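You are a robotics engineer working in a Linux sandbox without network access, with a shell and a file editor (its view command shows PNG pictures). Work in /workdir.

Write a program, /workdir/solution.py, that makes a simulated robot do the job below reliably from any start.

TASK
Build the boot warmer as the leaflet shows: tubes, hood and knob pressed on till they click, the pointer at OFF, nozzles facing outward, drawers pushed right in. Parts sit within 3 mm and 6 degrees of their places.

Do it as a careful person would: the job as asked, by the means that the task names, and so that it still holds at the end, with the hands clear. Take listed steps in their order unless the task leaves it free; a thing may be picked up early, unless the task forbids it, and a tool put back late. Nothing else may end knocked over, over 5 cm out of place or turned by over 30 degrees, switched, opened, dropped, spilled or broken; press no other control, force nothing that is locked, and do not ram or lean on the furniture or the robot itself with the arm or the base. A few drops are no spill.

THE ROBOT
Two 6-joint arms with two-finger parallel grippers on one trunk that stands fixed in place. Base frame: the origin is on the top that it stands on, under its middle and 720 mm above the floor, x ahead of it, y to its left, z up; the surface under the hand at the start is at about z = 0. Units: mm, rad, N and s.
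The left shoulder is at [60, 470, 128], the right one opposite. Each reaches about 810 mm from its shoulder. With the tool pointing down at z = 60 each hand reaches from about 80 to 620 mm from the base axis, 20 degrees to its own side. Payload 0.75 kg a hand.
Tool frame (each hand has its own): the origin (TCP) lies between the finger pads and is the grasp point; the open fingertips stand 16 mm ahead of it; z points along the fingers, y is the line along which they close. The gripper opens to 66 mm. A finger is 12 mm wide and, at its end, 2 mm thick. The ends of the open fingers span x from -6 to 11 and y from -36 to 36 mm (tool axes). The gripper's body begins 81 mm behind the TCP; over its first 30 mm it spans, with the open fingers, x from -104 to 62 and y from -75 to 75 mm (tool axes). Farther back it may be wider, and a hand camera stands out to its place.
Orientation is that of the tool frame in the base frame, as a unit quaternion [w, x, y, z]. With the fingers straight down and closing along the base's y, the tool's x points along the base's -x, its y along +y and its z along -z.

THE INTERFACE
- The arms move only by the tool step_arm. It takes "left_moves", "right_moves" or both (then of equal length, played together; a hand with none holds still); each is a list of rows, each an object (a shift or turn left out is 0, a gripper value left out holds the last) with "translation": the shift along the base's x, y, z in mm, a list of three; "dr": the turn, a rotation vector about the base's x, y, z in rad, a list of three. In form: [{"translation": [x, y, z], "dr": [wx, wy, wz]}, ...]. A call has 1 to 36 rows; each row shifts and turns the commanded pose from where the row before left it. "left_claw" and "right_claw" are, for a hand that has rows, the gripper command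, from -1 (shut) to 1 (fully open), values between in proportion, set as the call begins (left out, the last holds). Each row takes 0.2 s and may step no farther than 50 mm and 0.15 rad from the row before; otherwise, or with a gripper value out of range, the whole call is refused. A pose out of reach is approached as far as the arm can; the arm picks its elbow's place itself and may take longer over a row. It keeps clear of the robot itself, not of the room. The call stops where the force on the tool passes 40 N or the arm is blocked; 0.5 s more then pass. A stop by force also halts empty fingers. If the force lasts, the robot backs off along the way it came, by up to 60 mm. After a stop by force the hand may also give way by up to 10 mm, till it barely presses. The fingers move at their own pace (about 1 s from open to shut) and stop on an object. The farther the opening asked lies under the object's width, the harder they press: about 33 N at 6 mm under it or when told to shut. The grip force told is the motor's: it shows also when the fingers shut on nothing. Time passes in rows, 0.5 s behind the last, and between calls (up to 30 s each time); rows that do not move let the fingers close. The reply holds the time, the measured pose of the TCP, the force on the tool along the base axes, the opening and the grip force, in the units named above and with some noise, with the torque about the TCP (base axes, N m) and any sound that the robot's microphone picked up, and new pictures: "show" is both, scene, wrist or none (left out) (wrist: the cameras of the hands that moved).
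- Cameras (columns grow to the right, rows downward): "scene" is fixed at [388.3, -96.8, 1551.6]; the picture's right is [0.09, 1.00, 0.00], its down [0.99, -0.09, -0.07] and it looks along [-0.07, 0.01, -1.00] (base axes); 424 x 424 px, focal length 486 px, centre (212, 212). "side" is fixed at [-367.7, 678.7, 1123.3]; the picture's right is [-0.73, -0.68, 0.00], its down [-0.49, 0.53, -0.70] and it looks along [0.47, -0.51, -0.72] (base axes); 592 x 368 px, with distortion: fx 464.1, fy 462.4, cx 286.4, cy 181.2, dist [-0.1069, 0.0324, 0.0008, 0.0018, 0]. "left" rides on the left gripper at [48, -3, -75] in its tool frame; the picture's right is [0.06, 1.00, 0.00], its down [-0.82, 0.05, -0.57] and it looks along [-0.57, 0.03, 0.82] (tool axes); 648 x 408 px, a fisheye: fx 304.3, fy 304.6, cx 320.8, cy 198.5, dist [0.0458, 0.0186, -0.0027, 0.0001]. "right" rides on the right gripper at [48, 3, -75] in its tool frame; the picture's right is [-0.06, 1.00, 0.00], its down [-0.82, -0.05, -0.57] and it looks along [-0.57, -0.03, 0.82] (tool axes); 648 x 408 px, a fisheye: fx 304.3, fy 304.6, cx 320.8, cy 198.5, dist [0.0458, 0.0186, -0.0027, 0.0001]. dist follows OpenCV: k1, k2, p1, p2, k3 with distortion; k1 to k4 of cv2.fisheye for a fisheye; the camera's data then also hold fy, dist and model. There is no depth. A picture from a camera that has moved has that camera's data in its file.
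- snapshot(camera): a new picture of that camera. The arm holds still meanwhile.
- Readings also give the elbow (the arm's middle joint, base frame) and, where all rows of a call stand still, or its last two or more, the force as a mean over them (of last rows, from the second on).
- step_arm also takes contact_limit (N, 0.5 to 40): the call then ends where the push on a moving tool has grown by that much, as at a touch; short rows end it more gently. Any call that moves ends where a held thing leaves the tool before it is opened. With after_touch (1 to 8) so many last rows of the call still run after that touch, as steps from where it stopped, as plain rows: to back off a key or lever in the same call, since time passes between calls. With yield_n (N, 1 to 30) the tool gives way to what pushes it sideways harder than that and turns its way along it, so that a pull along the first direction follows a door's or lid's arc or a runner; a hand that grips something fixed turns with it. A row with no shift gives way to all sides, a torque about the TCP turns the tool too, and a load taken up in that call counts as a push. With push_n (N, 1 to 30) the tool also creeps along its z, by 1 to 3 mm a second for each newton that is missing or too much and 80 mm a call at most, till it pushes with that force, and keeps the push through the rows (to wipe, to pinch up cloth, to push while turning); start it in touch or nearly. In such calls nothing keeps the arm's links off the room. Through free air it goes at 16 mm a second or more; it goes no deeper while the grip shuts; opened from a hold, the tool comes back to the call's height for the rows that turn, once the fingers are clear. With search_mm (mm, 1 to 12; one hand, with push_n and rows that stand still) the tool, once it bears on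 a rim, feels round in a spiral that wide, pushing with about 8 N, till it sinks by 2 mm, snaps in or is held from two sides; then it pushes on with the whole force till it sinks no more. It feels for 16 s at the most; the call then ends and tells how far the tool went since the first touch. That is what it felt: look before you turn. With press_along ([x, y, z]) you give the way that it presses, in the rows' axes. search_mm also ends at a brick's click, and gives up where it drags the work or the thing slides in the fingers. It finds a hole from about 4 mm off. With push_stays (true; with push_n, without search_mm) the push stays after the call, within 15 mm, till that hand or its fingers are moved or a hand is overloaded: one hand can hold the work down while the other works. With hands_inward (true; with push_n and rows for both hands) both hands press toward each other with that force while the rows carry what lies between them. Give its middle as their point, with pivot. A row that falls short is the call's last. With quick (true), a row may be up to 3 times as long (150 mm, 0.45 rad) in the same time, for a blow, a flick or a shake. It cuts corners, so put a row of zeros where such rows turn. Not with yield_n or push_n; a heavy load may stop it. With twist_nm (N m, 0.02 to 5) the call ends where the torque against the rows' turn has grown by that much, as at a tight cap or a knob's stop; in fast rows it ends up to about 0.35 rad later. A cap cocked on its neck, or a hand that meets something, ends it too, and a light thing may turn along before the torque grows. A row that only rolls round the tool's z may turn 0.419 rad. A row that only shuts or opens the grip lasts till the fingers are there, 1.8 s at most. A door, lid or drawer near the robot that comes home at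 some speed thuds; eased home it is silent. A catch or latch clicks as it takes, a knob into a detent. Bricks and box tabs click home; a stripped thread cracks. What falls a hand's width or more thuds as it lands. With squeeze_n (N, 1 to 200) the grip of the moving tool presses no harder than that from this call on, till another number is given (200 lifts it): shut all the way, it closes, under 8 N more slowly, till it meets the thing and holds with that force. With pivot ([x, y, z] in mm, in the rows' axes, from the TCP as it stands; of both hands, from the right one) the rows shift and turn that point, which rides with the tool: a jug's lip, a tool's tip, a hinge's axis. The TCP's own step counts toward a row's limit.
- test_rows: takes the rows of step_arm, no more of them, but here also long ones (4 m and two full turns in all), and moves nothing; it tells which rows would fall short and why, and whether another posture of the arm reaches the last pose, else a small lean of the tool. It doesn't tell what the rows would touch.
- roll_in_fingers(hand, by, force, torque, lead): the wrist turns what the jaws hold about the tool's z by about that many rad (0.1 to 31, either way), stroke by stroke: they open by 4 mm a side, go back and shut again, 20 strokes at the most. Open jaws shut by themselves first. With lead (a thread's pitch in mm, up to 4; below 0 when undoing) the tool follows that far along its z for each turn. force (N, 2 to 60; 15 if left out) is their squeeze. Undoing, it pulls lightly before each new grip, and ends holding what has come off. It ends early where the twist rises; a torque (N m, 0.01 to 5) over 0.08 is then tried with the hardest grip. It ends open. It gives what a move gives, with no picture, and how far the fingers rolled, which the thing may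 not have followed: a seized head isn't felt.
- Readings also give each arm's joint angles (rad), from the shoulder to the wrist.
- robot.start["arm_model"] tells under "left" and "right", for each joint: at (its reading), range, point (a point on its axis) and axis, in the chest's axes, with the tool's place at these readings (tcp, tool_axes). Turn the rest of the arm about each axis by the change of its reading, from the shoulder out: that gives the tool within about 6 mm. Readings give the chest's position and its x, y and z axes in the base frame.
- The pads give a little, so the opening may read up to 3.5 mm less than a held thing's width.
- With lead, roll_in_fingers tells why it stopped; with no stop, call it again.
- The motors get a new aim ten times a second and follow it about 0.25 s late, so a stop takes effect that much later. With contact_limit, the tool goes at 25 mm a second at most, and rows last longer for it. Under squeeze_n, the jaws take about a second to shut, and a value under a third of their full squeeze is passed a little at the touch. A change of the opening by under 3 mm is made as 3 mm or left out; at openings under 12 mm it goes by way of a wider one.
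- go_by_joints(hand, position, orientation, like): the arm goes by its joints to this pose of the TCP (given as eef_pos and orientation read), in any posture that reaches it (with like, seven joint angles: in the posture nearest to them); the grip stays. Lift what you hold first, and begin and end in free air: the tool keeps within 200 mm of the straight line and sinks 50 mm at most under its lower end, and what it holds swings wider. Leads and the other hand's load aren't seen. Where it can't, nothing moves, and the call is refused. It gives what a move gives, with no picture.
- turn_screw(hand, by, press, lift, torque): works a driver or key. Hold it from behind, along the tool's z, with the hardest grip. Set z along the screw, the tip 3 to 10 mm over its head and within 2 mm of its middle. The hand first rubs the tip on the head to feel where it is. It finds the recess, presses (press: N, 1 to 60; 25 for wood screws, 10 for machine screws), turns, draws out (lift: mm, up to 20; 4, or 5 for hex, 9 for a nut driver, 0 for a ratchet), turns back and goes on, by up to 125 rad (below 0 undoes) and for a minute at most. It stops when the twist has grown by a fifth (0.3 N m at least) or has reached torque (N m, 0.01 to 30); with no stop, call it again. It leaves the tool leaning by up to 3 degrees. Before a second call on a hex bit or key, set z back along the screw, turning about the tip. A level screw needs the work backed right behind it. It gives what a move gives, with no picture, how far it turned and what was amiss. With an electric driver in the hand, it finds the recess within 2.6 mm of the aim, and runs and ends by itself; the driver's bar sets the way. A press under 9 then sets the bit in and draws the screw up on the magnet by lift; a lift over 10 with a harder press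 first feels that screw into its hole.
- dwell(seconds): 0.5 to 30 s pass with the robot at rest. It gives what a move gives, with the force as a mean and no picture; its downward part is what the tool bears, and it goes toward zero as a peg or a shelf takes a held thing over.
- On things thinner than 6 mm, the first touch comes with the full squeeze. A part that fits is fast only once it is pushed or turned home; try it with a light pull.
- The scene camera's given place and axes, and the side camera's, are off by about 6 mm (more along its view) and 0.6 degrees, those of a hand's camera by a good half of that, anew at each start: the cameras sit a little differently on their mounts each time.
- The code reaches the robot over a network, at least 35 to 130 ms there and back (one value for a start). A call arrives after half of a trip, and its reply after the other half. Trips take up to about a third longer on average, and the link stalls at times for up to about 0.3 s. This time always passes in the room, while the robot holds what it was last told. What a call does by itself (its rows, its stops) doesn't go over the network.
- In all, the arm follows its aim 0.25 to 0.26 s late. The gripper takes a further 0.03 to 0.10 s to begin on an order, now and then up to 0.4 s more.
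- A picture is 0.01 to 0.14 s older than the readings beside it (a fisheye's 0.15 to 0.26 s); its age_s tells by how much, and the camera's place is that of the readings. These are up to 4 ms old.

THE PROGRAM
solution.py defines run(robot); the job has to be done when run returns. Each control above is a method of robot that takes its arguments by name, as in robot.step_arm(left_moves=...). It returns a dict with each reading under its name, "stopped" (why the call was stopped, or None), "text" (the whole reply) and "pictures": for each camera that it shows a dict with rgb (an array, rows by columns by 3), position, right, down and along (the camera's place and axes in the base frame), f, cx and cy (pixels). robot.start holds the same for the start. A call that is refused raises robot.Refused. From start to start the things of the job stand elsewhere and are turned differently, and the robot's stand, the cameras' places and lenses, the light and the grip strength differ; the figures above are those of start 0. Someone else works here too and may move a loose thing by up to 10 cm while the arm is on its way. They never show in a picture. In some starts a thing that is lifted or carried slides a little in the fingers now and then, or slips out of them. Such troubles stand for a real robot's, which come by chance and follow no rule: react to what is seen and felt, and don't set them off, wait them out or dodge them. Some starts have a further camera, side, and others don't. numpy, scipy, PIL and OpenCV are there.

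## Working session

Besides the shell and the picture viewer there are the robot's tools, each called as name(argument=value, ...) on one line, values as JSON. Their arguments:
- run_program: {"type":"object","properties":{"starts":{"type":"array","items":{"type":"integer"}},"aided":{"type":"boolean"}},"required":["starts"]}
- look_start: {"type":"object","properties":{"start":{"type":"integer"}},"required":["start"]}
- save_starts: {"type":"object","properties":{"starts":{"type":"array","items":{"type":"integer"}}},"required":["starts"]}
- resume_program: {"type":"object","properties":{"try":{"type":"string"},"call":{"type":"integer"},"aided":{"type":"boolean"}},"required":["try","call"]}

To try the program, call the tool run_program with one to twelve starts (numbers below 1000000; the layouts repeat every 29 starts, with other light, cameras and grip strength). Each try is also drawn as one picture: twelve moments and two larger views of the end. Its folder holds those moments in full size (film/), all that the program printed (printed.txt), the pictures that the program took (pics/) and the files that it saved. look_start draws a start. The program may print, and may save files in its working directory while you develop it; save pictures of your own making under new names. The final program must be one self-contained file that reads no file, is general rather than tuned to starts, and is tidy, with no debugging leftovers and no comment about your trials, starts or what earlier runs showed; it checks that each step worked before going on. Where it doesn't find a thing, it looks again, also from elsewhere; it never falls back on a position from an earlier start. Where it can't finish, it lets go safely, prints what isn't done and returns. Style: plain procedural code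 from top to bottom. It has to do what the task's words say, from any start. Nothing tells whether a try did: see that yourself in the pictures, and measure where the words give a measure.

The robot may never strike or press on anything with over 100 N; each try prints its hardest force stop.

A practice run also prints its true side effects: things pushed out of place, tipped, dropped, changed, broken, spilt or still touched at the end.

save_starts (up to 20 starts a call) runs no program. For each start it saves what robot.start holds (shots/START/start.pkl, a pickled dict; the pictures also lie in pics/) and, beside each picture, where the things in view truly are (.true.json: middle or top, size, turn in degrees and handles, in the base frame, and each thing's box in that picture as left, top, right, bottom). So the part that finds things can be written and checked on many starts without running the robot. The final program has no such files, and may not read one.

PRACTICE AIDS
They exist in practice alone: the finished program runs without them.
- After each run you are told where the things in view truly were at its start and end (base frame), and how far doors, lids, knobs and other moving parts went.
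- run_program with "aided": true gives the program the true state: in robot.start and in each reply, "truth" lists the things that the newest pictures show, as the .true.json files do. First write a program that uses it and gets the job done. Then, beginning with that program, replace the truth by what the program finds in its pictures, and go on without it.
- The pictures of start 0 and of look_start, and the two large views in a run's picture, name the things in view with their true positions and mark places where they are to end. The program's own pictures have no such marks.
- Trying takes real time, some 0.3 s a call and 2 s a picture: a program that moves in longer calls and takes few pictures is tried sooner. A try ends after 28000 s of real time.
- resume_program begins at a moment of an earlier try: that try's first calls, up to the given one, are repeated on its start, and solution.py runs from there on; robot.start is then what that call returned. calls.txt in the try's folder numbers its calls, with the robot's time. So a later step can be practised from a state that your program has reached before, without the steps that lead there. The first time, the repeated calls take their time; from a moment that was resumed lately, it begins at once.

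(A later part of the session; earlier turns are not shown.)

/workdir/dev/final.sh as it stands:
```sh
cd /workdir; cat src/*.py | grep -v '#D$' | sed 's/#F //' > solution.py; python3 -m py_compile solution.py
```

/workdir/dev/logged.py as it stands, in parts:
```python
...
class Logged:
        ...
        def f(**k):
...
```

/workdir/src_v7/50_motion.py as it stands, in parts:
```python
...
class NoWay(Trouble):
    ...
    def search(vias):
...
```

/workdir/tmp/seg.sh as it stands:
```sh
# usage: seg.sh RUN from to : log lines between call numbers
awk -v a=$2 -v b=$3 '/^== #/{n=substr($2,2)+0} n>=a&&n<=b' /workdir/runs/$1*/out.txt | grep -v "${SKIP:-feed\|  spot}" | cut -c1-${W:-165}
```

```bash
cd /workdir; grep "END\|!!\|MEND\|pop" runs/033*/out.txt | cut -c1-150; export SKIP="feed\|head pan\|eased"; n=$(grep "== .* hood" runs/033_start126/out.txt | head -1 | sed 's/== #\([0-9]*\).*/\1/'); sh tmp/seg.sh 033_start126 $n $n | head -60
```

```text
runs/033_start111/out.txt:END #646 t=1267 cpu=270 mem=279 []
runs/033_start126/out.txt:   #389 None ['heard: pop']
runs/033_start126/out.txt:!! TROUBLE #396 it does not go in
runs/033_start126/out.txt:!! TROUBLE #728 it is not where it was
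runs/033_start126/out.txt:END #877 t=1703 cpu=324 mem=278 []
runs/033_start129/out.txt:END #682 t=1327 cpu=276 mem=280 []
runs/033_start135/out.txt:!! TROUBLE #207 the fingers do not get round it
runs/033_start135/out.txt:END #605 t=1200 cpu=281 mem=265 []
runs/033_start136/out.txt:!! TROUBLE #556 the fingers do not get round it
runs/033_start136/out.txt:END #662 t=1268 cpu=271 mem=280 []
runs/033_start137/out.txt:END #662 t=1238 cpu=247 mem=280 []
runs/033_start138/out.txt:END #636 t=1280 cpu=288 mem=264 []
runs/033_start139/out.txt:END #625 t=1260 cpu=262 mem=280 []
runs/033_start140/out.txt:!! TROUBLE #354 the fingers do not get round it
runs/033_start140/out.txt:!! TROUBLE #379 the fingers do not get round it
runs/033_start140/out.txt:END #705 t=1447 cpu=336 mem=280 []
runs/033_start141/out.txt:!! TROUBLE #275 it is not where it was
runs/033_start141/out.txt:END #675 t=1318 cpu=276 mem=268 []
runs/033_start142/out.txt:END #631 t=1177 cpu=233 mem=273 []
runs/033_start143/out.txt:END #686 t=1350 cpu=287 mem=276 []
== #246 t=587 hood left cost 5.1 grip 156 from [-143.2  415.1   21.6] to seat [21.8  0.  79. ]
   seen 0.86 [-0.9 -0.4 -0.7  0.3  0.   0.3] err[-0.9  0.1  1. ] yaw -16/164 tilt 9/9
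   seen 0.76 [-0.   0.7  0.4 -0.5 -0.2 -0.3] err[-1.3 -0.1  0.7] yaw -16/164 tilt 9/9
   at [-0.2 -0.1  0.   0.2 -0.2 -7.2] [ 0.2 -0.7  1.6]
   shut 56.9 57.2 [ 0.3 -0.9  4. ]
   held 0.88 1896 [ 0.   0.1  0.1  0.1  0.1 -0. ] open 56.9 err[-0.7 -0.5  0.3] yaw -16/164 tilt 9/9
   held 0.90 1916 [-0.2 -0.1 -0.  -0.  -0.1 -0.2] open 56.9 err[-0.7 -0.2  0.5] yaw -90/90 tilt 2/2
   support 0.89 1206 [-0.1 -0.  -0.1 -0.1 -0.4 -0.2] 2
   held 0.90 1917 [-0. -0. -0.  0. -0. -0.] open 56.9 err[-0.5 -0.2  0.3] yaw -90/90 tilt 1/1
   support 0.87 2514 [-0.1  0.  -0.  -0.1 -0.2 -0.2] 2
   mouth [0. 0.] [-0.6 -0.3 31.3] [-1.5  5.2 -0.4]
   #275 None ['the left tool went since the first touch: [-2.5, 5.2, -3.1]']
      felt [-2.1  3.  -2.1] [-1.9  1.8  2.7] [-2.9 -2.8 -1.4]
      press 12 [-6.9 -1.8  3.7] [ 1.5 -4.3 11.5] [-0.3 -0.5 -1.3]
      press 18 [-7.  -1.8  3.5] [ 0.9  4.  14.4] [-0.2 -0.5 -1.4]
      press 24 [-7.1 -1.8  3.3] [-0.9 -3.4 24.5] [-0.1 -0.5 -1.5]
      press 29 [-7.3 -2.1  2.9] [ 1.1  3.5 23.8] [ 0.  -0.4 -1.6]
      press 33 [-8.  -2.6  0.8] [ 1.1 -0.8 30.2] [ 0.3 -0.1 -2.1]
   held 0.92 1922 [ 2.5  1.7  1.2  0.9  0.3 -1.3] open 57.3 err[-0.8  0.5  0.6] yaw -90/90 tilt 3/3
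   support 0.49 2439 [-0.1 -0.  -0.  -0.1 -0.1 -0.2] 2
   mouth [-1.5  0. ] [ 0.5 -0.9 32.1] [-2.   5.7 -0.4]
   #305 stopped in row 1 (left hand): it sank and bears again, or is held from two sides; the commanded pose is now the measured one ['the left tool went since the f
      felt [ -6.6   1.2 -19.7] [-5.8 -2.   5.1] [-0.1 -2.6  0.2]
      press 12 [-6.2 -2.2  4.3] [ 0.1 -3.4 12.3] [-0.2 -0.5 -0.2]
   held 0.92 1941 [-0.1 -1.1 -0.1  0.2 -0.  -0.3] open 57.3 err[-0.6  0.3  0.8] yaw -90/90 tilt 1/1
   support 0.51 2511 [-0.1 -0.  -0.2 -2.   2.4  0.2] 2
   mouth [1.5 0. ] [-0.3 -0.  29.8] [-1.   5.9 -1.6]
   #330 None ['the left tool went since the first touch: [-10.2, 2.8, -3.5]']
      felt [-9.6  3.9 -3.2] [-8.2  2.1  1.7] [-0.3 -2.3  1. ]
      press 12 [-7.7  0.9  1.1] [-0.5 -0.2 10.6] [-0.6 -0.7  0.2]
      press 18 [-7.8  0.6  0.9] [ 0.5 -3.  17.7] [-0.6 -0.7  0. ]
      press 24 [-7.7  0.2  0.5] [-0.5 -1.  21.9] [-0.5 -0.7 -0.2]
      press 29 [-7.9 -0.1 -0.3] [ 1.8 -0.5 26.9] [-0.3 -0.5 -0.5]
      press 33 [-8.  -0.1 -1.3] [-0.   2.3 31.9] [-0.3 -0.5 -0.6]
   held 0.93 1975 [ 0.3  1.8  0.1  1.1  0.1 -1.4] open 57.3 err[-0.1 -0.   0.1] yaw -90/90 tilt 1/2
   support 0.49 2466 [-0.1 -0.   0.   0.5 -0.7 -0.2] 2
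   mouth [ 0.  -1.5] [ 1.   0.2 29. ] [ 1.5 -5.8  0.6]
   #362 None ['the left tool went since the first touch: [2.0, 4.5, -0.6]']
      felt [ 1.7  2.8 -0.8] [2.7 1.5 5.5] [-0.2 -1.2 -5.2]
      press 12 [1.9 1.2 4.2] [ 0.6 -3.1  8.9] [-0.1 -0.9 -5.5]
   held 0.94 2004 [-0.6 -1.3 -0.2  0.4  0.1 -0.6] open 56.9 err[-0.8 -0.4  0.9] yaw -90/90 tilt 1/1
   support 0.53 2466 [-0.1 -0.1 -0.2 -1.4  1.6  0.3] 2
   mouth [0.  1.5] [-0.3  0.  29.2] [ 1.5 -6.4 -0.7]
      press 12 [-0.8 -0.7  1.3] [-0.9  2.3 10.7] [-1.1 -0.9 -0.1]
      press 18 [-1.1 -0.6  0.9] [-0.4 -2.3 16.5] [-0.8 -0.9 -0.5]
      press 24 [-1.4 -0.7  0.6] [ 1.1  0.9 24. ] [-0.7 -0.9 -0.5]
      press 29 [-1.6 -0.5  0.2] [ 1.   1.2 24.4] [-0.4 -0.9 -0.8]
   #387 None ['heard: snap']
      press 33 [-1.3 -0.6 -1. ] [ 0.5 -0.4 31.9] [-0.3 -0.8 -0.8]
   #389 None ['heard: pop']
!! TROUBLE #396 it does not go in
   held 0.93 1970 [ 0.6 -1.8  0.3  0.5  0.1 -0.5] open 56.9 err[-0.1 -0.   0.5] yaw -91/89 tilt 2/2
   held 0.92 1975 [ 0.1  0.1  0.  -0.1 -0.1  0.2] open 57.3 err[-0.5  0.6 -0.3] yaw -90/90 tilt 1/2
   held 0.92 2009 [-0.1 -0.1 -0.   0.1  0.  -0.1] open 57.3 err[-1.8  0.1  0.2] yaw -91/89 tilt 0/1
   mouth [0. 0.] [-0.5 -0.6  5. ] [0.3 1.3 0. ]
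   left 0.89 err[-0.8 -0.2 -0. ] yaw -91/89 tilt 1/0
   support 0.70 8964 [-0.  -0.1 -0.2 -1.4  2.7 -0.1] 2
   support 0.69 4422 [-0.  -0.1 -0.  -2.2  1.9 -0.4] 2
```

```bash
cd /workdir; cat > tmp/s4.py <<'E'
import re,glob,collections
by=collections.defaultdict(collections.Counter); odd=[]
for d in sorted(glob.glob('/workdir/runs/0[23]*_start*')):
    run=int(d.split('/')[-1][:3])
    if run<23: continue
    try: L=open(d+'/out.txt').read().split('\n== #')
    except: continue
    for seg in L[1:]:
        m=re.match(r'(\d+) t=\d+ (hood|knob|long tube|short tube) (\w+) cost ([\d.]+) grip (\d+) .* to (\w+)',seg)
        if m and m.group(6)=='seat' and 'mouth' in seg:
            i=seg.find('snap'); f=re.search(r'(press \d+|felt|feed)',seg[i:]) if i>0 else None
            by[m.group(2)][f.group(1) if f else 'none']+=1
            n=seg.count('   mouth')
            if n>1 or 'pop' in seg or (f and f.group(1)=='press 33'): odd.append((d.split('/')[-1],m.group(1),m.group(2),m.group(5),n,seg.count('press 33'),'pop' in seg, re.search(r'   at (\[.*?\])',seg).group(1)))
for k in by: print(k,sorted(by[k].items()))
for o in odd: print(*o)
E
python3 tmp/s4.py; export SKIP="head pan"; sh tmp/seg.sh 033_start126 246 246 | sed -n 10,32p
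```

```text
hood [('none', 1), ('press 18', 11), ('press 24', 75), ('press 29', 6), ('press 33', 1)]
knob [('feed', 1), ('press 18', 27), ('press 24', 65)]
long tube [('feed', 2), ('none', 7), ('press 12', 1), ('press 18', 61), ('press 24', 116), ('press 29', 4), ('press 33', 2)]
short tube [('none', 1), ('press 18', 46), ('press 24', 132), ('press 29', 4), ('press 33', 1)]
023_start39 357 long tube 42 2 0 False [-0.1 -0.1  0.1 -1.   0.8  0.6]
023_start39 414 long tube 86 6 4 False [ 0.2  0.1 -0.3  0.3  0.3  0.9]
023_start52 358 short tube 22 2 1 False [ 0.4 -0.3  0.5 -0.3 -0.1 -0. ]
023_start53 199 hood 28 2 0 False [-0.2 -0.  -0.1  0.8  0.6  0.4]
023_start56 253 hood 22 2 0 False [-0.2  0.1 -0.1  0.3 -0.4  0.5]
023_start57 293 hood 25 3 0 False [ 0.   0.1  0.4 -0.1 -0.6 -0.5]
024_start58 497 short tube 61 3 0 False [-0.  -0.   0.1 -0.8 -0.4  0.4]
024_start59 299 knob 239 2 0 False [ 0.3 -0.   0.2  0.1 -0.1  0.4]
024_start61 263 hood 19 4 0 False [-0.1 -0.2  0.2 -0.9 -0.4  0.2]
025_start76 389 long tube 105 2 0 False [-0.3  0.1 -0.3  0.1  0.3  0.7]
025_start76 479 short tube 44 2 1 False [-0.1 -0.3  0.3 -0.7  0.5  0.4]
025_start79 416 long tube 107 1 1 False [-0.1 -0.  -0.1  0.2 -0.6 -0. ]
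027_start102 265 hood 25 2 1 False [-0.  -0.1  0.1  0.   0.4  0.9]
027_start86 441 short tube 44 2 0 False [-0.3 -0.1 -0.2 -0.7 -0.4  0.5]
027_start92 384 long tube 112 3 0 False [-0.   0.   0.   0.3  0.6  0.8]
027_start92 445 short tube 40 2 0 False [ 0.1  0.3 -0.  -1.2 -0.1 -0.1]
027_start92 493 short tube 60 1 1 False [-0.1 -0.   0.   0.5  0.2  0.5]
027_start94 271 hood 19 2 1 False [-0.   0.  -0.1 -0.6  0.2 -0. ]
027_start95 195 hood 48 2 1 False [-0.1  0.1  0.3 -0.5 -0.4  0.6]
027_start96 332 long tube 42 2 0 False [ 0.2  0.2 -0.2  0.1  0.2 -0.2]
027_start99 389 long tube 105 2 0 False [-0.  -0.1 -0.  -0.6 -0.   0.1]
027_start99 475 long tube 107 2 0 False [-0.   0.2 -0.2 -1.9  0.6  0.2]
028_start104 226 hood 176 2 1 False [-0.1 -0.2 -0.1  1.1  0.5 -0.5]
028_start110 411 short tube 61 2 0 False [-0.3  0.3  0.2  1.5  0.6  0.3]
031_start124 197 hood 48 2 0 False [-0.2  0.  -0.3 -0.1  0.6 -0.6]
031_start125 439 long tube 60 3 0 False [-0.3  0.2  0.1  1.   0.6  0.9]
032_start111 416 long tube 103 6 5 False [ 0.   0.1 -0.3 -0.2 -0.9 -0.1]
032_start111 588 long tube 101 6 5 False [-0.3 -0.1 -0.1  0.4  0.4 -0.1]
032_start126 331 long tube 42 6 0 False [-0.1  0.1  0.3  0.5  0.5  0.9]
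032_start134 395 long tube 105 2 0 False [-0.1  0.2 -0.1 -0.4  0.1  0.5]
032_start134 488 short tube 60 2 0 False [-0.2  0.2 -0.1  0.5  0.3  0.2]
033_start111 312 long tube 44 1 1 False [ 0.2 -0.   0.1 -0.5 -0.3 -0.2]
033_start111 352 long tube 105 2 0 False [-0.2 -0.1 -0.6  0.9 -0.4 -0.4]
033_start126 246 hood 156 6 3 True [-0.2 -0.1  0.   0.2 -0.2 -7.2]
033_start126 422 hood 27 2 1 False [ 0.5 -0.1 -0.2 -0.3  0.  -0.1]
033_start126 570 long tube 96 2 0 False [ 0.1  0.  -0.3 -0.2  0.6  0.9]
033_start129 245 hood 57 2 0 False [-0.  -0.1  0.2 -0.1  0.5 -0.7]
033_start142 194 hood 19 2 0 False [-0.   0.1  0.1 -0.7 -0.2 -0.2]
   support 0.87 2514 [-0.1  0.  -0.  -0.1 -0.2 -0.2] 2
   mouth [0. 0.] [-0.6 -0.3 31.3] [-1.5  5.2 -0.4]
      feed 26.3 lag 4.3 [ 0.1 -1.3 30.7] [ 0.3 -0.4  0.4]
      feed 21.3 lag 4.5 [ 0.2 -1.1 26. ] [ 1.4 -0.7  1.5]
      feed 16.3 lag 4.0 [ 0.3 -0.7 20.4] [-0.5  0.6  1.3]
      feed 11.3 lag 3.7 [ 0.  -1.2 15.1] [ 0.7 -1.7  1.2]
      feed 6.3 lag 2.3 [-0.5 -1.6  8.7] [-0.8  0.6  0.7]
      feed 1.3 lag 3.4 [-0.5 -1.2  4.8] [ 0.9 -1.8  2.8]
      feed -3.7 lag 7.7 [ 0.1 -1.9  4.3] [-0.2 -2.2  7.8]
   #275 None ['the left tool went since the first touch: [-2.5, 5.2, -3.1]']
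      felt [-2.1  3.  -2.1] [-1.9  1.8  2.7] [-2.9 -2.8 -1.4]
      feed 0.8 lag 4.9 [-5.1 -3.1  5.6] [-0.5  0.8  2.2]
      feed -4.2 lag 7.9 [-4.8 -3.5  3.8] [-2.7  0.9  7.9]
      press 12 [-6.9 -1.8  3.7] [ 1.5 -4.3 11.5] [-0.3 -0.5 -1.3]
      press 18 [-7.  -1.8  3.5] [ 0.9  4.  14.4] [-0.2 -0.5 -1.4]
      press 24 [-7.1 -1.8  3.3] [-0.9 -3.4 24.5] [-0.1 -0.5 -1.5]
      press 29 [-7.3 -2.1  2.9] [ 1.1  3.5 23.8] [ 0.  -0.4 -1.6]
      press 33 [-8.  -2.6  0.8] [ 1.1 -0.8 30.2] [ 0.3 -0.1 -2.1]
      eased [-9.8 -1.9  2.8] [ 1.8 -3.1  0.7] [1. 0. 2.]
   held 0.92 1922 [ 2.5  1.7  1.2  0.9  0.3 -1.3] open 57.3 err[-0.8  0.5  0.6] yaw -90/90 tilt 3/3
   support 0.49 2439 [-0.1 -0.  -0.  -0.1 -0.1 -0.2] 2
   mouth [-1.5  0. ] [ 0.5 -0.9 32.1] [-2.   5.7 -0.4]
      feed 27.1 lag 5.4 [ 0.9 -1.5 32.5] [ 0.3 -0.5 -0.1]
```

```bash
cd /workdir; sh dev/final.sh; cp solution.py tmp/final_v2.py; cp -r src src_v8; wc solution.py; awk 'length>140{print FILENAME": "FNR": "length}' solution.py; grep -n "#D\|#F\|note(\|keep(\|truth\|open(\|pickle\|traceback\|TODO" solution.py; python3 - <<'E'
import ast,re,collections
s=open('/workdir/solution.py').read(); t=ast.parse(s)
names=collections.Counter(n.id for n in ast.walk(t) if isinstance(n,ast.Name) and isinstance(n.ctx,ast.Load))
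top=[]
for n in t.body:
    if isinstance(n,(ast.FunctionDef,ast.ClassDef)): top.append(n.name)
    elif isinstance(n,ast.Assign): top+=[x.id for tt in n.targets for x in ast.walk(tt) if isinstance(x,ast.Name)]
    elif isinstance(n,(ast.Import,ast.ImportFrom)): top+=[(a.asname or a.name) for a in n.names]
print('unused top',[x for x in top if not names[x]])
for f in ast.walk(t):
    if isinstance(f,ast.FunctionDef):
        L={n.id for n in ast.walk(f) if isinstance(n,ast.Name) and isinstance(n.ctx,ast.Load)}
        S={n.id for n in ast.walk(f) if isinstance(n,ast.Name) and isinstance(n.ctx,ast.Store)}|{a.arg for a in f.args.args}
        u=[x for x in S-L if x!='_']
        if u: print(f.name,u)
E
sed -n 1,270p solution.py
```

```text
  2171  14567 110659 solution.py
unused top []
"""Builds the boot warmer with two arms and their hand cameras.

All places are kept in the frame of the work board: its origin lies on the table under the middle of
the base, x points away from the robot and y to the left. Each arm is first calibrated against that
frame. Parts are found and measured by fitting their shapes to the edges in the pictures.
Units are mm, rad, N and s; a pose is a 4 x 4 matrix.
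"""
from contextlib import suppress

import cv2
import numpy as np
from scipy.sparse.csgraph import dijkstra
from scipy.spatial import ConvexHull, cKDTree
from scipy.spatial.transform import Rotation

X, Y, Z = np.eye(3)
DEG = np.pi / 180
SIDE = {"left": 1, "right": -1}
OTHER = {"left": "right", "right": "left"}


class Record:
    """A bundle of named values."""

    def __init__(self, **values):
        vars(self).update(values)


# ---------------------------------------------------------------- poses

def rot(vector):
    return cv2.Rodrigues(np.array(vector, float))[0]


def rotvec(R):
    return Rotation.from_matrix(R).as_rotvec()


def norm(v):
    return np.sqrt(np.einsum("...i,...i", v, v))


def unit(v):
    return v / (norm(v)[..., None] + 1e-12)


def pose(place=(0, 0, 0), turn=(0, 0, 0)):
    T = np.eye(4)
    T[:3, :3] = rot(turn)
    T[:3, 3] = place
    return T


def frame(place, z, y):
    """The pose whose z axis is z and whose y axis lies nearest to y."""
    z = unit(z)
    y = unit(y - z * (z @ y))
    T = pose(place)
    T[:3, :3] = np.column_stack([np.cross(y, z), y, z])
    return T


invert = np.linalg.inv


def apply(T, points):
    return np.asarray(points) @ T[..., :3, :3].swapaxes(-1, -2) + (T[:3, 3] if T.ndim == 2 else T[..., None, :3, 3])


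def twist(six):
    return pose(six[3:], six[:3])


def untwist(T):
    return np.r_[rotvec(T[:3, :3]), T[:3, 3]]


def angle(a, b):
    return np.arccos(np.clip(unit(a) @ unit(b), -1, 1))


def grid(*axes):
    return np.stack(np.meshgrid(*axes, indexing="ij"), -1).reshape(-1, len(axes))


# ---------------------------------------------------------------- the arms

UPPER_ARM, ELBOW_SET, FOREARM, HAND = 300.0, 59.55, 300.0, 199.8
JOINT_LOW = np.array([-2.4, -1.7, 0.62, -2.9, 0.25, -2.95])
JOINT_HIGH = np.array([2.4, 1.15, 2.95, 2.9, 2.12, 2.95])
JOINT_SLACK = np.array([2.2, 10.5, 5.5, 3, 2.5, 2.5]) / 1000
JOINT_STIFFNESS = np.array([100, 320, 240, 63, 110, 30])


def about(axis, angles):
    """Poses turned by these angles about the x, y or z axis (0, 1 or 2)."""
    T = np.tile(np.eye(4), np.shape(angles) + (1, 1))
    i, j = (axis + 1) % 3, (axis + 2) % 3
    T[..., i, i] = T[..., j, j] = np.cos(angles)
    T[..., j, i], T[..., i, j] = np.sin(angles), -np.sin(angles)
    return T


def links(q):
    """Poses of the elbow, the wrist and the tool for the joint angles q, seen from the shoulder."""
    elbow = about(2, q[..., 0]) @ about(1, q[..., 1]) @ pose([ELBOW_SET, 0, UPPER_ARM]) @ about(1, q[..., 2])
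    wrist = elbow @ pose(FOREARM * Z) @ about(2, q[..., 3]) @ about(1, q[..., 4])
    return elbow, wrist, wrist @ about(2, q[..., 5]) @ pose(HAND * Z)


def joints_for(T):
    """Joint angles for tool poses seen from the shoulder; out of reach, the elbow comes out straight."""
    x, y, z = np.moveaxis(T[..., :3, 3] - HAND * T[..., :3, 2], -1, 0)
    upper, bend = np.hypot(ELBOW_SET, UPPER_ARM), np.arctan2(ELBOW_SET, UPPER_ARM)
    fold = np.arccos(np.clip((x * x + y * y + z * z - upper ** 2 - FOREARM ** 2) / (2 * upper * FOREARM), -1, 1))
    waist, elbow = np.arctan2(y, x), fold + bend
    shoulder = np.arctan2(np.hypot(x, y), z) - np.arctan2(FOREARM * np.sin(fold), upper + FOREARM * np.cos(fold)) - bend
    M = about(1, -shoulder - elbow) @ about(2, -waist) @ T
    return np.stack([waist, shoulder, elbow, np.arctan2(M[..., 1, 2], M[..., 0, 2]),
                     np.arccos(np.clip(M[..., 2, 2], -1, 1)), np.arctan2(M[..., 2, 1], -M[..., 2, 0])], -1)


def shoulder_of(hand):
    return pose([60, 470 * SIDE[hand], 128])


def read_tool(reply, hand):
    w, x, y, z = reply[hand + "_orientation"]
    return pose(reply[hand + "_eef_pos"], Rotation.from_quat([x, y, z, w]).as_rotvec())


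def read_joints(reply, hand):
    """The six joint angles, signed alike for both arms and refined by the finer reading of the tool's place."""
    q = np.array(reply[hand + "_joint angles"])[[0, 1, 3, 4, 5, 6]]
    q[[0, 3, 5]] *= -SIDE[hand]
    miss = np.array(reply[hand + "_eef_pos"]) - (shoulder_of(hand) @ links(q)[2])[:3, 3]
    slopes = (links(q + np.eye(6) * 1e-3)[2] - links(q)[2])[:, :3, 3].T
    return q + 1e-3 * slopes.T @ np.linalg.solve(slopes @ slopes.T + 0.01 * np.eye(3), miss)


# ---------------------------------------------------------------- shapes

def circle(radius, z, at=(0, 0), n=24):
    a = np.arange(n) * 2 * np.pi / n
    radius = radius * (1 + 3.3 / n ** 2)
    return np.column_stack([at[0] + radius * np.cos(a), at[1] + radius * np.sin(a), np.full(n, float(z))])


def rectangle(half_x, half_y, z, at=(0, 0), corner=0):
    points = []
    for k, (i, j) in enumerate([(1, 1), (-1, 1), (-1, -1), (1, -1)]):
        for a in (k + np.linspace(0, 1, 5 if corner else 1)) * np.pi / 2:
            points.append([at[0] + i * (half_x - corner) + corner * np.cos(a),
                           at[1] + j * (half_y - corner) + corner * np.sin(a), z])
    return np.array(points, float)


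def loft(rings, paints, T=np.eye(4)):
    """A skin over anticlockwise rings, closed at both ends; paints is one name, or one for each band and cap."""
    ends = [np.tile(ring.mean(0), (len(ring), 1)) for ring in (rings[0], rings[-1])]
    rings = apply(T, np.array([ends[0], *rings, ends[1]]))
    return rings, [paints] * (len(rings) - 1) if isinstance(paints, str) else paints


def lathe(profile, paints, at=(0, 0), n=24):
    return loft([circle(radius, z, at, n) for radius, z in profile], paints)


def block(low, high, paint):
    half, at = (np.array(high) - low) / 2, (np.array(high) + low) / 2
    return loft([rectangle(half[0], half[1], z, at) for z in (low[2], high[2])], paint)


def patch(rings, paints, T=np.eye(4)):
    """A flat print on a surface: its outlines from the outside in, and the paints around and within them."""
    middle = rings[0].mean(0)
    rim = middle + (rings[0] - middle) * 1.01
    return apply(T, np.array([rim, *rings, np.tile(middle, (len(rim), 1))])), paints


def shape(*skins):
    """Joins skins into faces with normals and paints, and the edges between the faces."""
    quads, paints, ends, sides = [], [], [], []
    for rings, names in skins:
        n, first = rings.shape[1], len(quads)
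        for k, name in enumerate(names):
            for i in range(n):
                j, face = (i + 1) % n, first + k * n + i
                quads.append([rings[k, i], rings[k, j], rings[k + 1, j], rings[k + 1, i]])
                paints.append(name)
                ends.append([rings[k, j], rings[k + 1, j]])
                sides.append([face, first + k * n + j])
                if k:
                    ends.append([rings[k, i], rings[k, j]])
                    sides.append([face, face - n])
    quads, paints, sides = np.array(quads), np.array(paints), np.array(sides)
    normals = unit(np.cross(quads[:, 2] - quads[:, 0], quads[:, 3] - quads[:, 1]))
    sharp = (normals[sides[:, 0]] * normals[sides[:, 1]]).sum(1) < 0.75
    return Record(skins=skins, quads=quads, normals=normals, middles=quads.mean(1), paints=paints, ends=np.array(ends),
                  sides=sides, sharp=sharp, printed=paints[sides[:, 0]] != paints[sides[:, 1]])


def scatter(model, spacing):
    """Points about spacing apart on a shape's faces, and the face of each."""
    points, faces = [], []
    for face, (a, b, c, d) in enumerate(model.quads):
        counts = [int(max(norm(b - a), norm(c - d)) * 2 / spacing) + 2, int(max(norm(d - a), norm(c - b)) * 2 / spacing) + 2]
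        u, v = grid(*[np.linspace(0, 1, count) for count in counts]).T[..., None]
        points.append((a * (1 - u) + b * u) * (1 - v) + (d * (1 - u) + c * u) * v)
        faces += [face] * len(u)
    points = np.vstack(points)
    keep = np.unique(np.round(points / spacing), axis=0, return_index=True)[1]
    return points[keep], np.array(faces)[keep]


def hidden(model, eye, points, margin=1.0):
    """Which points the shape covers as seen from eye; all in the shape's frame."""
    height = ((model.middles - eye) * model.normals).sum(1)
    front = height < -1e-6
    corners, lines = model.quads[front] - eye, points - eye
    walls = np.cross(corners, np.roll(corners, -1, 1)).transpose(1, 2, 0)
    through = (lines @ walls[0] <= 1e-6) & (lines @ walls[1] <= 1e-6)
    through &= (lines @ walls[2] <= 1e-6) & (lines @ walls[3] <= 1e-6)
    i, j = np.nonzero(through)
    share = height[front][j] / np.minimum((lines[i] * model.normals[front][j]).sum(1), -1e-9)
    covered = np.zeros(len(points), bool)
    covered[i[(1 - share) * norm(lines[i]) > margin]] = True
    return covered


# ---------------------------------------------------------------- pictures

BRIGHTNESS = {"black": 0, "dark": 1, "orange": 2, "red": 2, "blue": 2, "ring": 3, "wood": 3, "grey": 4, "white": 5}


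def project(lens, points):
    """Pixels of points that are given in the camera's frame."""
    out = np.hypot(points[..., 0], points[..., 1]) + 1e-9
    if lens.get("model") == "fisheye":
        a, k = np.arctan2(out, points[..., 2]), [float(k) for k in lens["dist"]]
        b = a * a
        scale = a * (1 + b * (k[0] + b * (k[1] + b * (k[2] + b * k[3])))) / out
    else:
        scale = 1 / np.maximum(points[..., 2], 1e-3)
    return np.stack([lens["cx"] + lens["f"] * scale * points[..., 0],
                     lens["cy"] + lens.get("fy", lens["f"]) * scale * points[..., 1]], -1)


def rays(lens, pixels):
    """Directions, in a hand camera's frame, in which it sees these pixels."""
    x, y = (pixels[..., 0] - lens["cx"]) / lens["f"], (pixels[..., 1] - lens["cy"]) / lens["fy"]
    out, a = np.hypot(x, y) + 1e-12, np.linspace(0, 1.6, 800)
    a = np.interp(out, a * np.polyval([*lens["dist"][::-1], 1], a * a), a)
    return np.stack([np.sin(a) * x / out, np.sin(a) * y / out, np.cos(a)], -1)


def sample(image, pixels):
    flat = pixels.reshape(-1, 2).astype(np.float32)
    padded = np.vstack([flat, np.zeros((1000 - len(flat) % 1000, 2), np.float32)]).reshape(-1, 1000, 2)
    values = cv2.remap(image, padded, None, cv2.INTER_LINEAR, borderMode=cv2.BORDER_REPLICATE)
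    return values.reshape(-1, *image.shape[2:])[:len(flat)].reshape(pixels.shape[:-1] + image.shape[2:])


def ramp(value, low, high):
    return np.clip((value - low) / (high - low), 0, 1)


def given_camera(picture):
    return frame(picture["position"], np.array(picture["along"]), np.array(picture["down"]))
```

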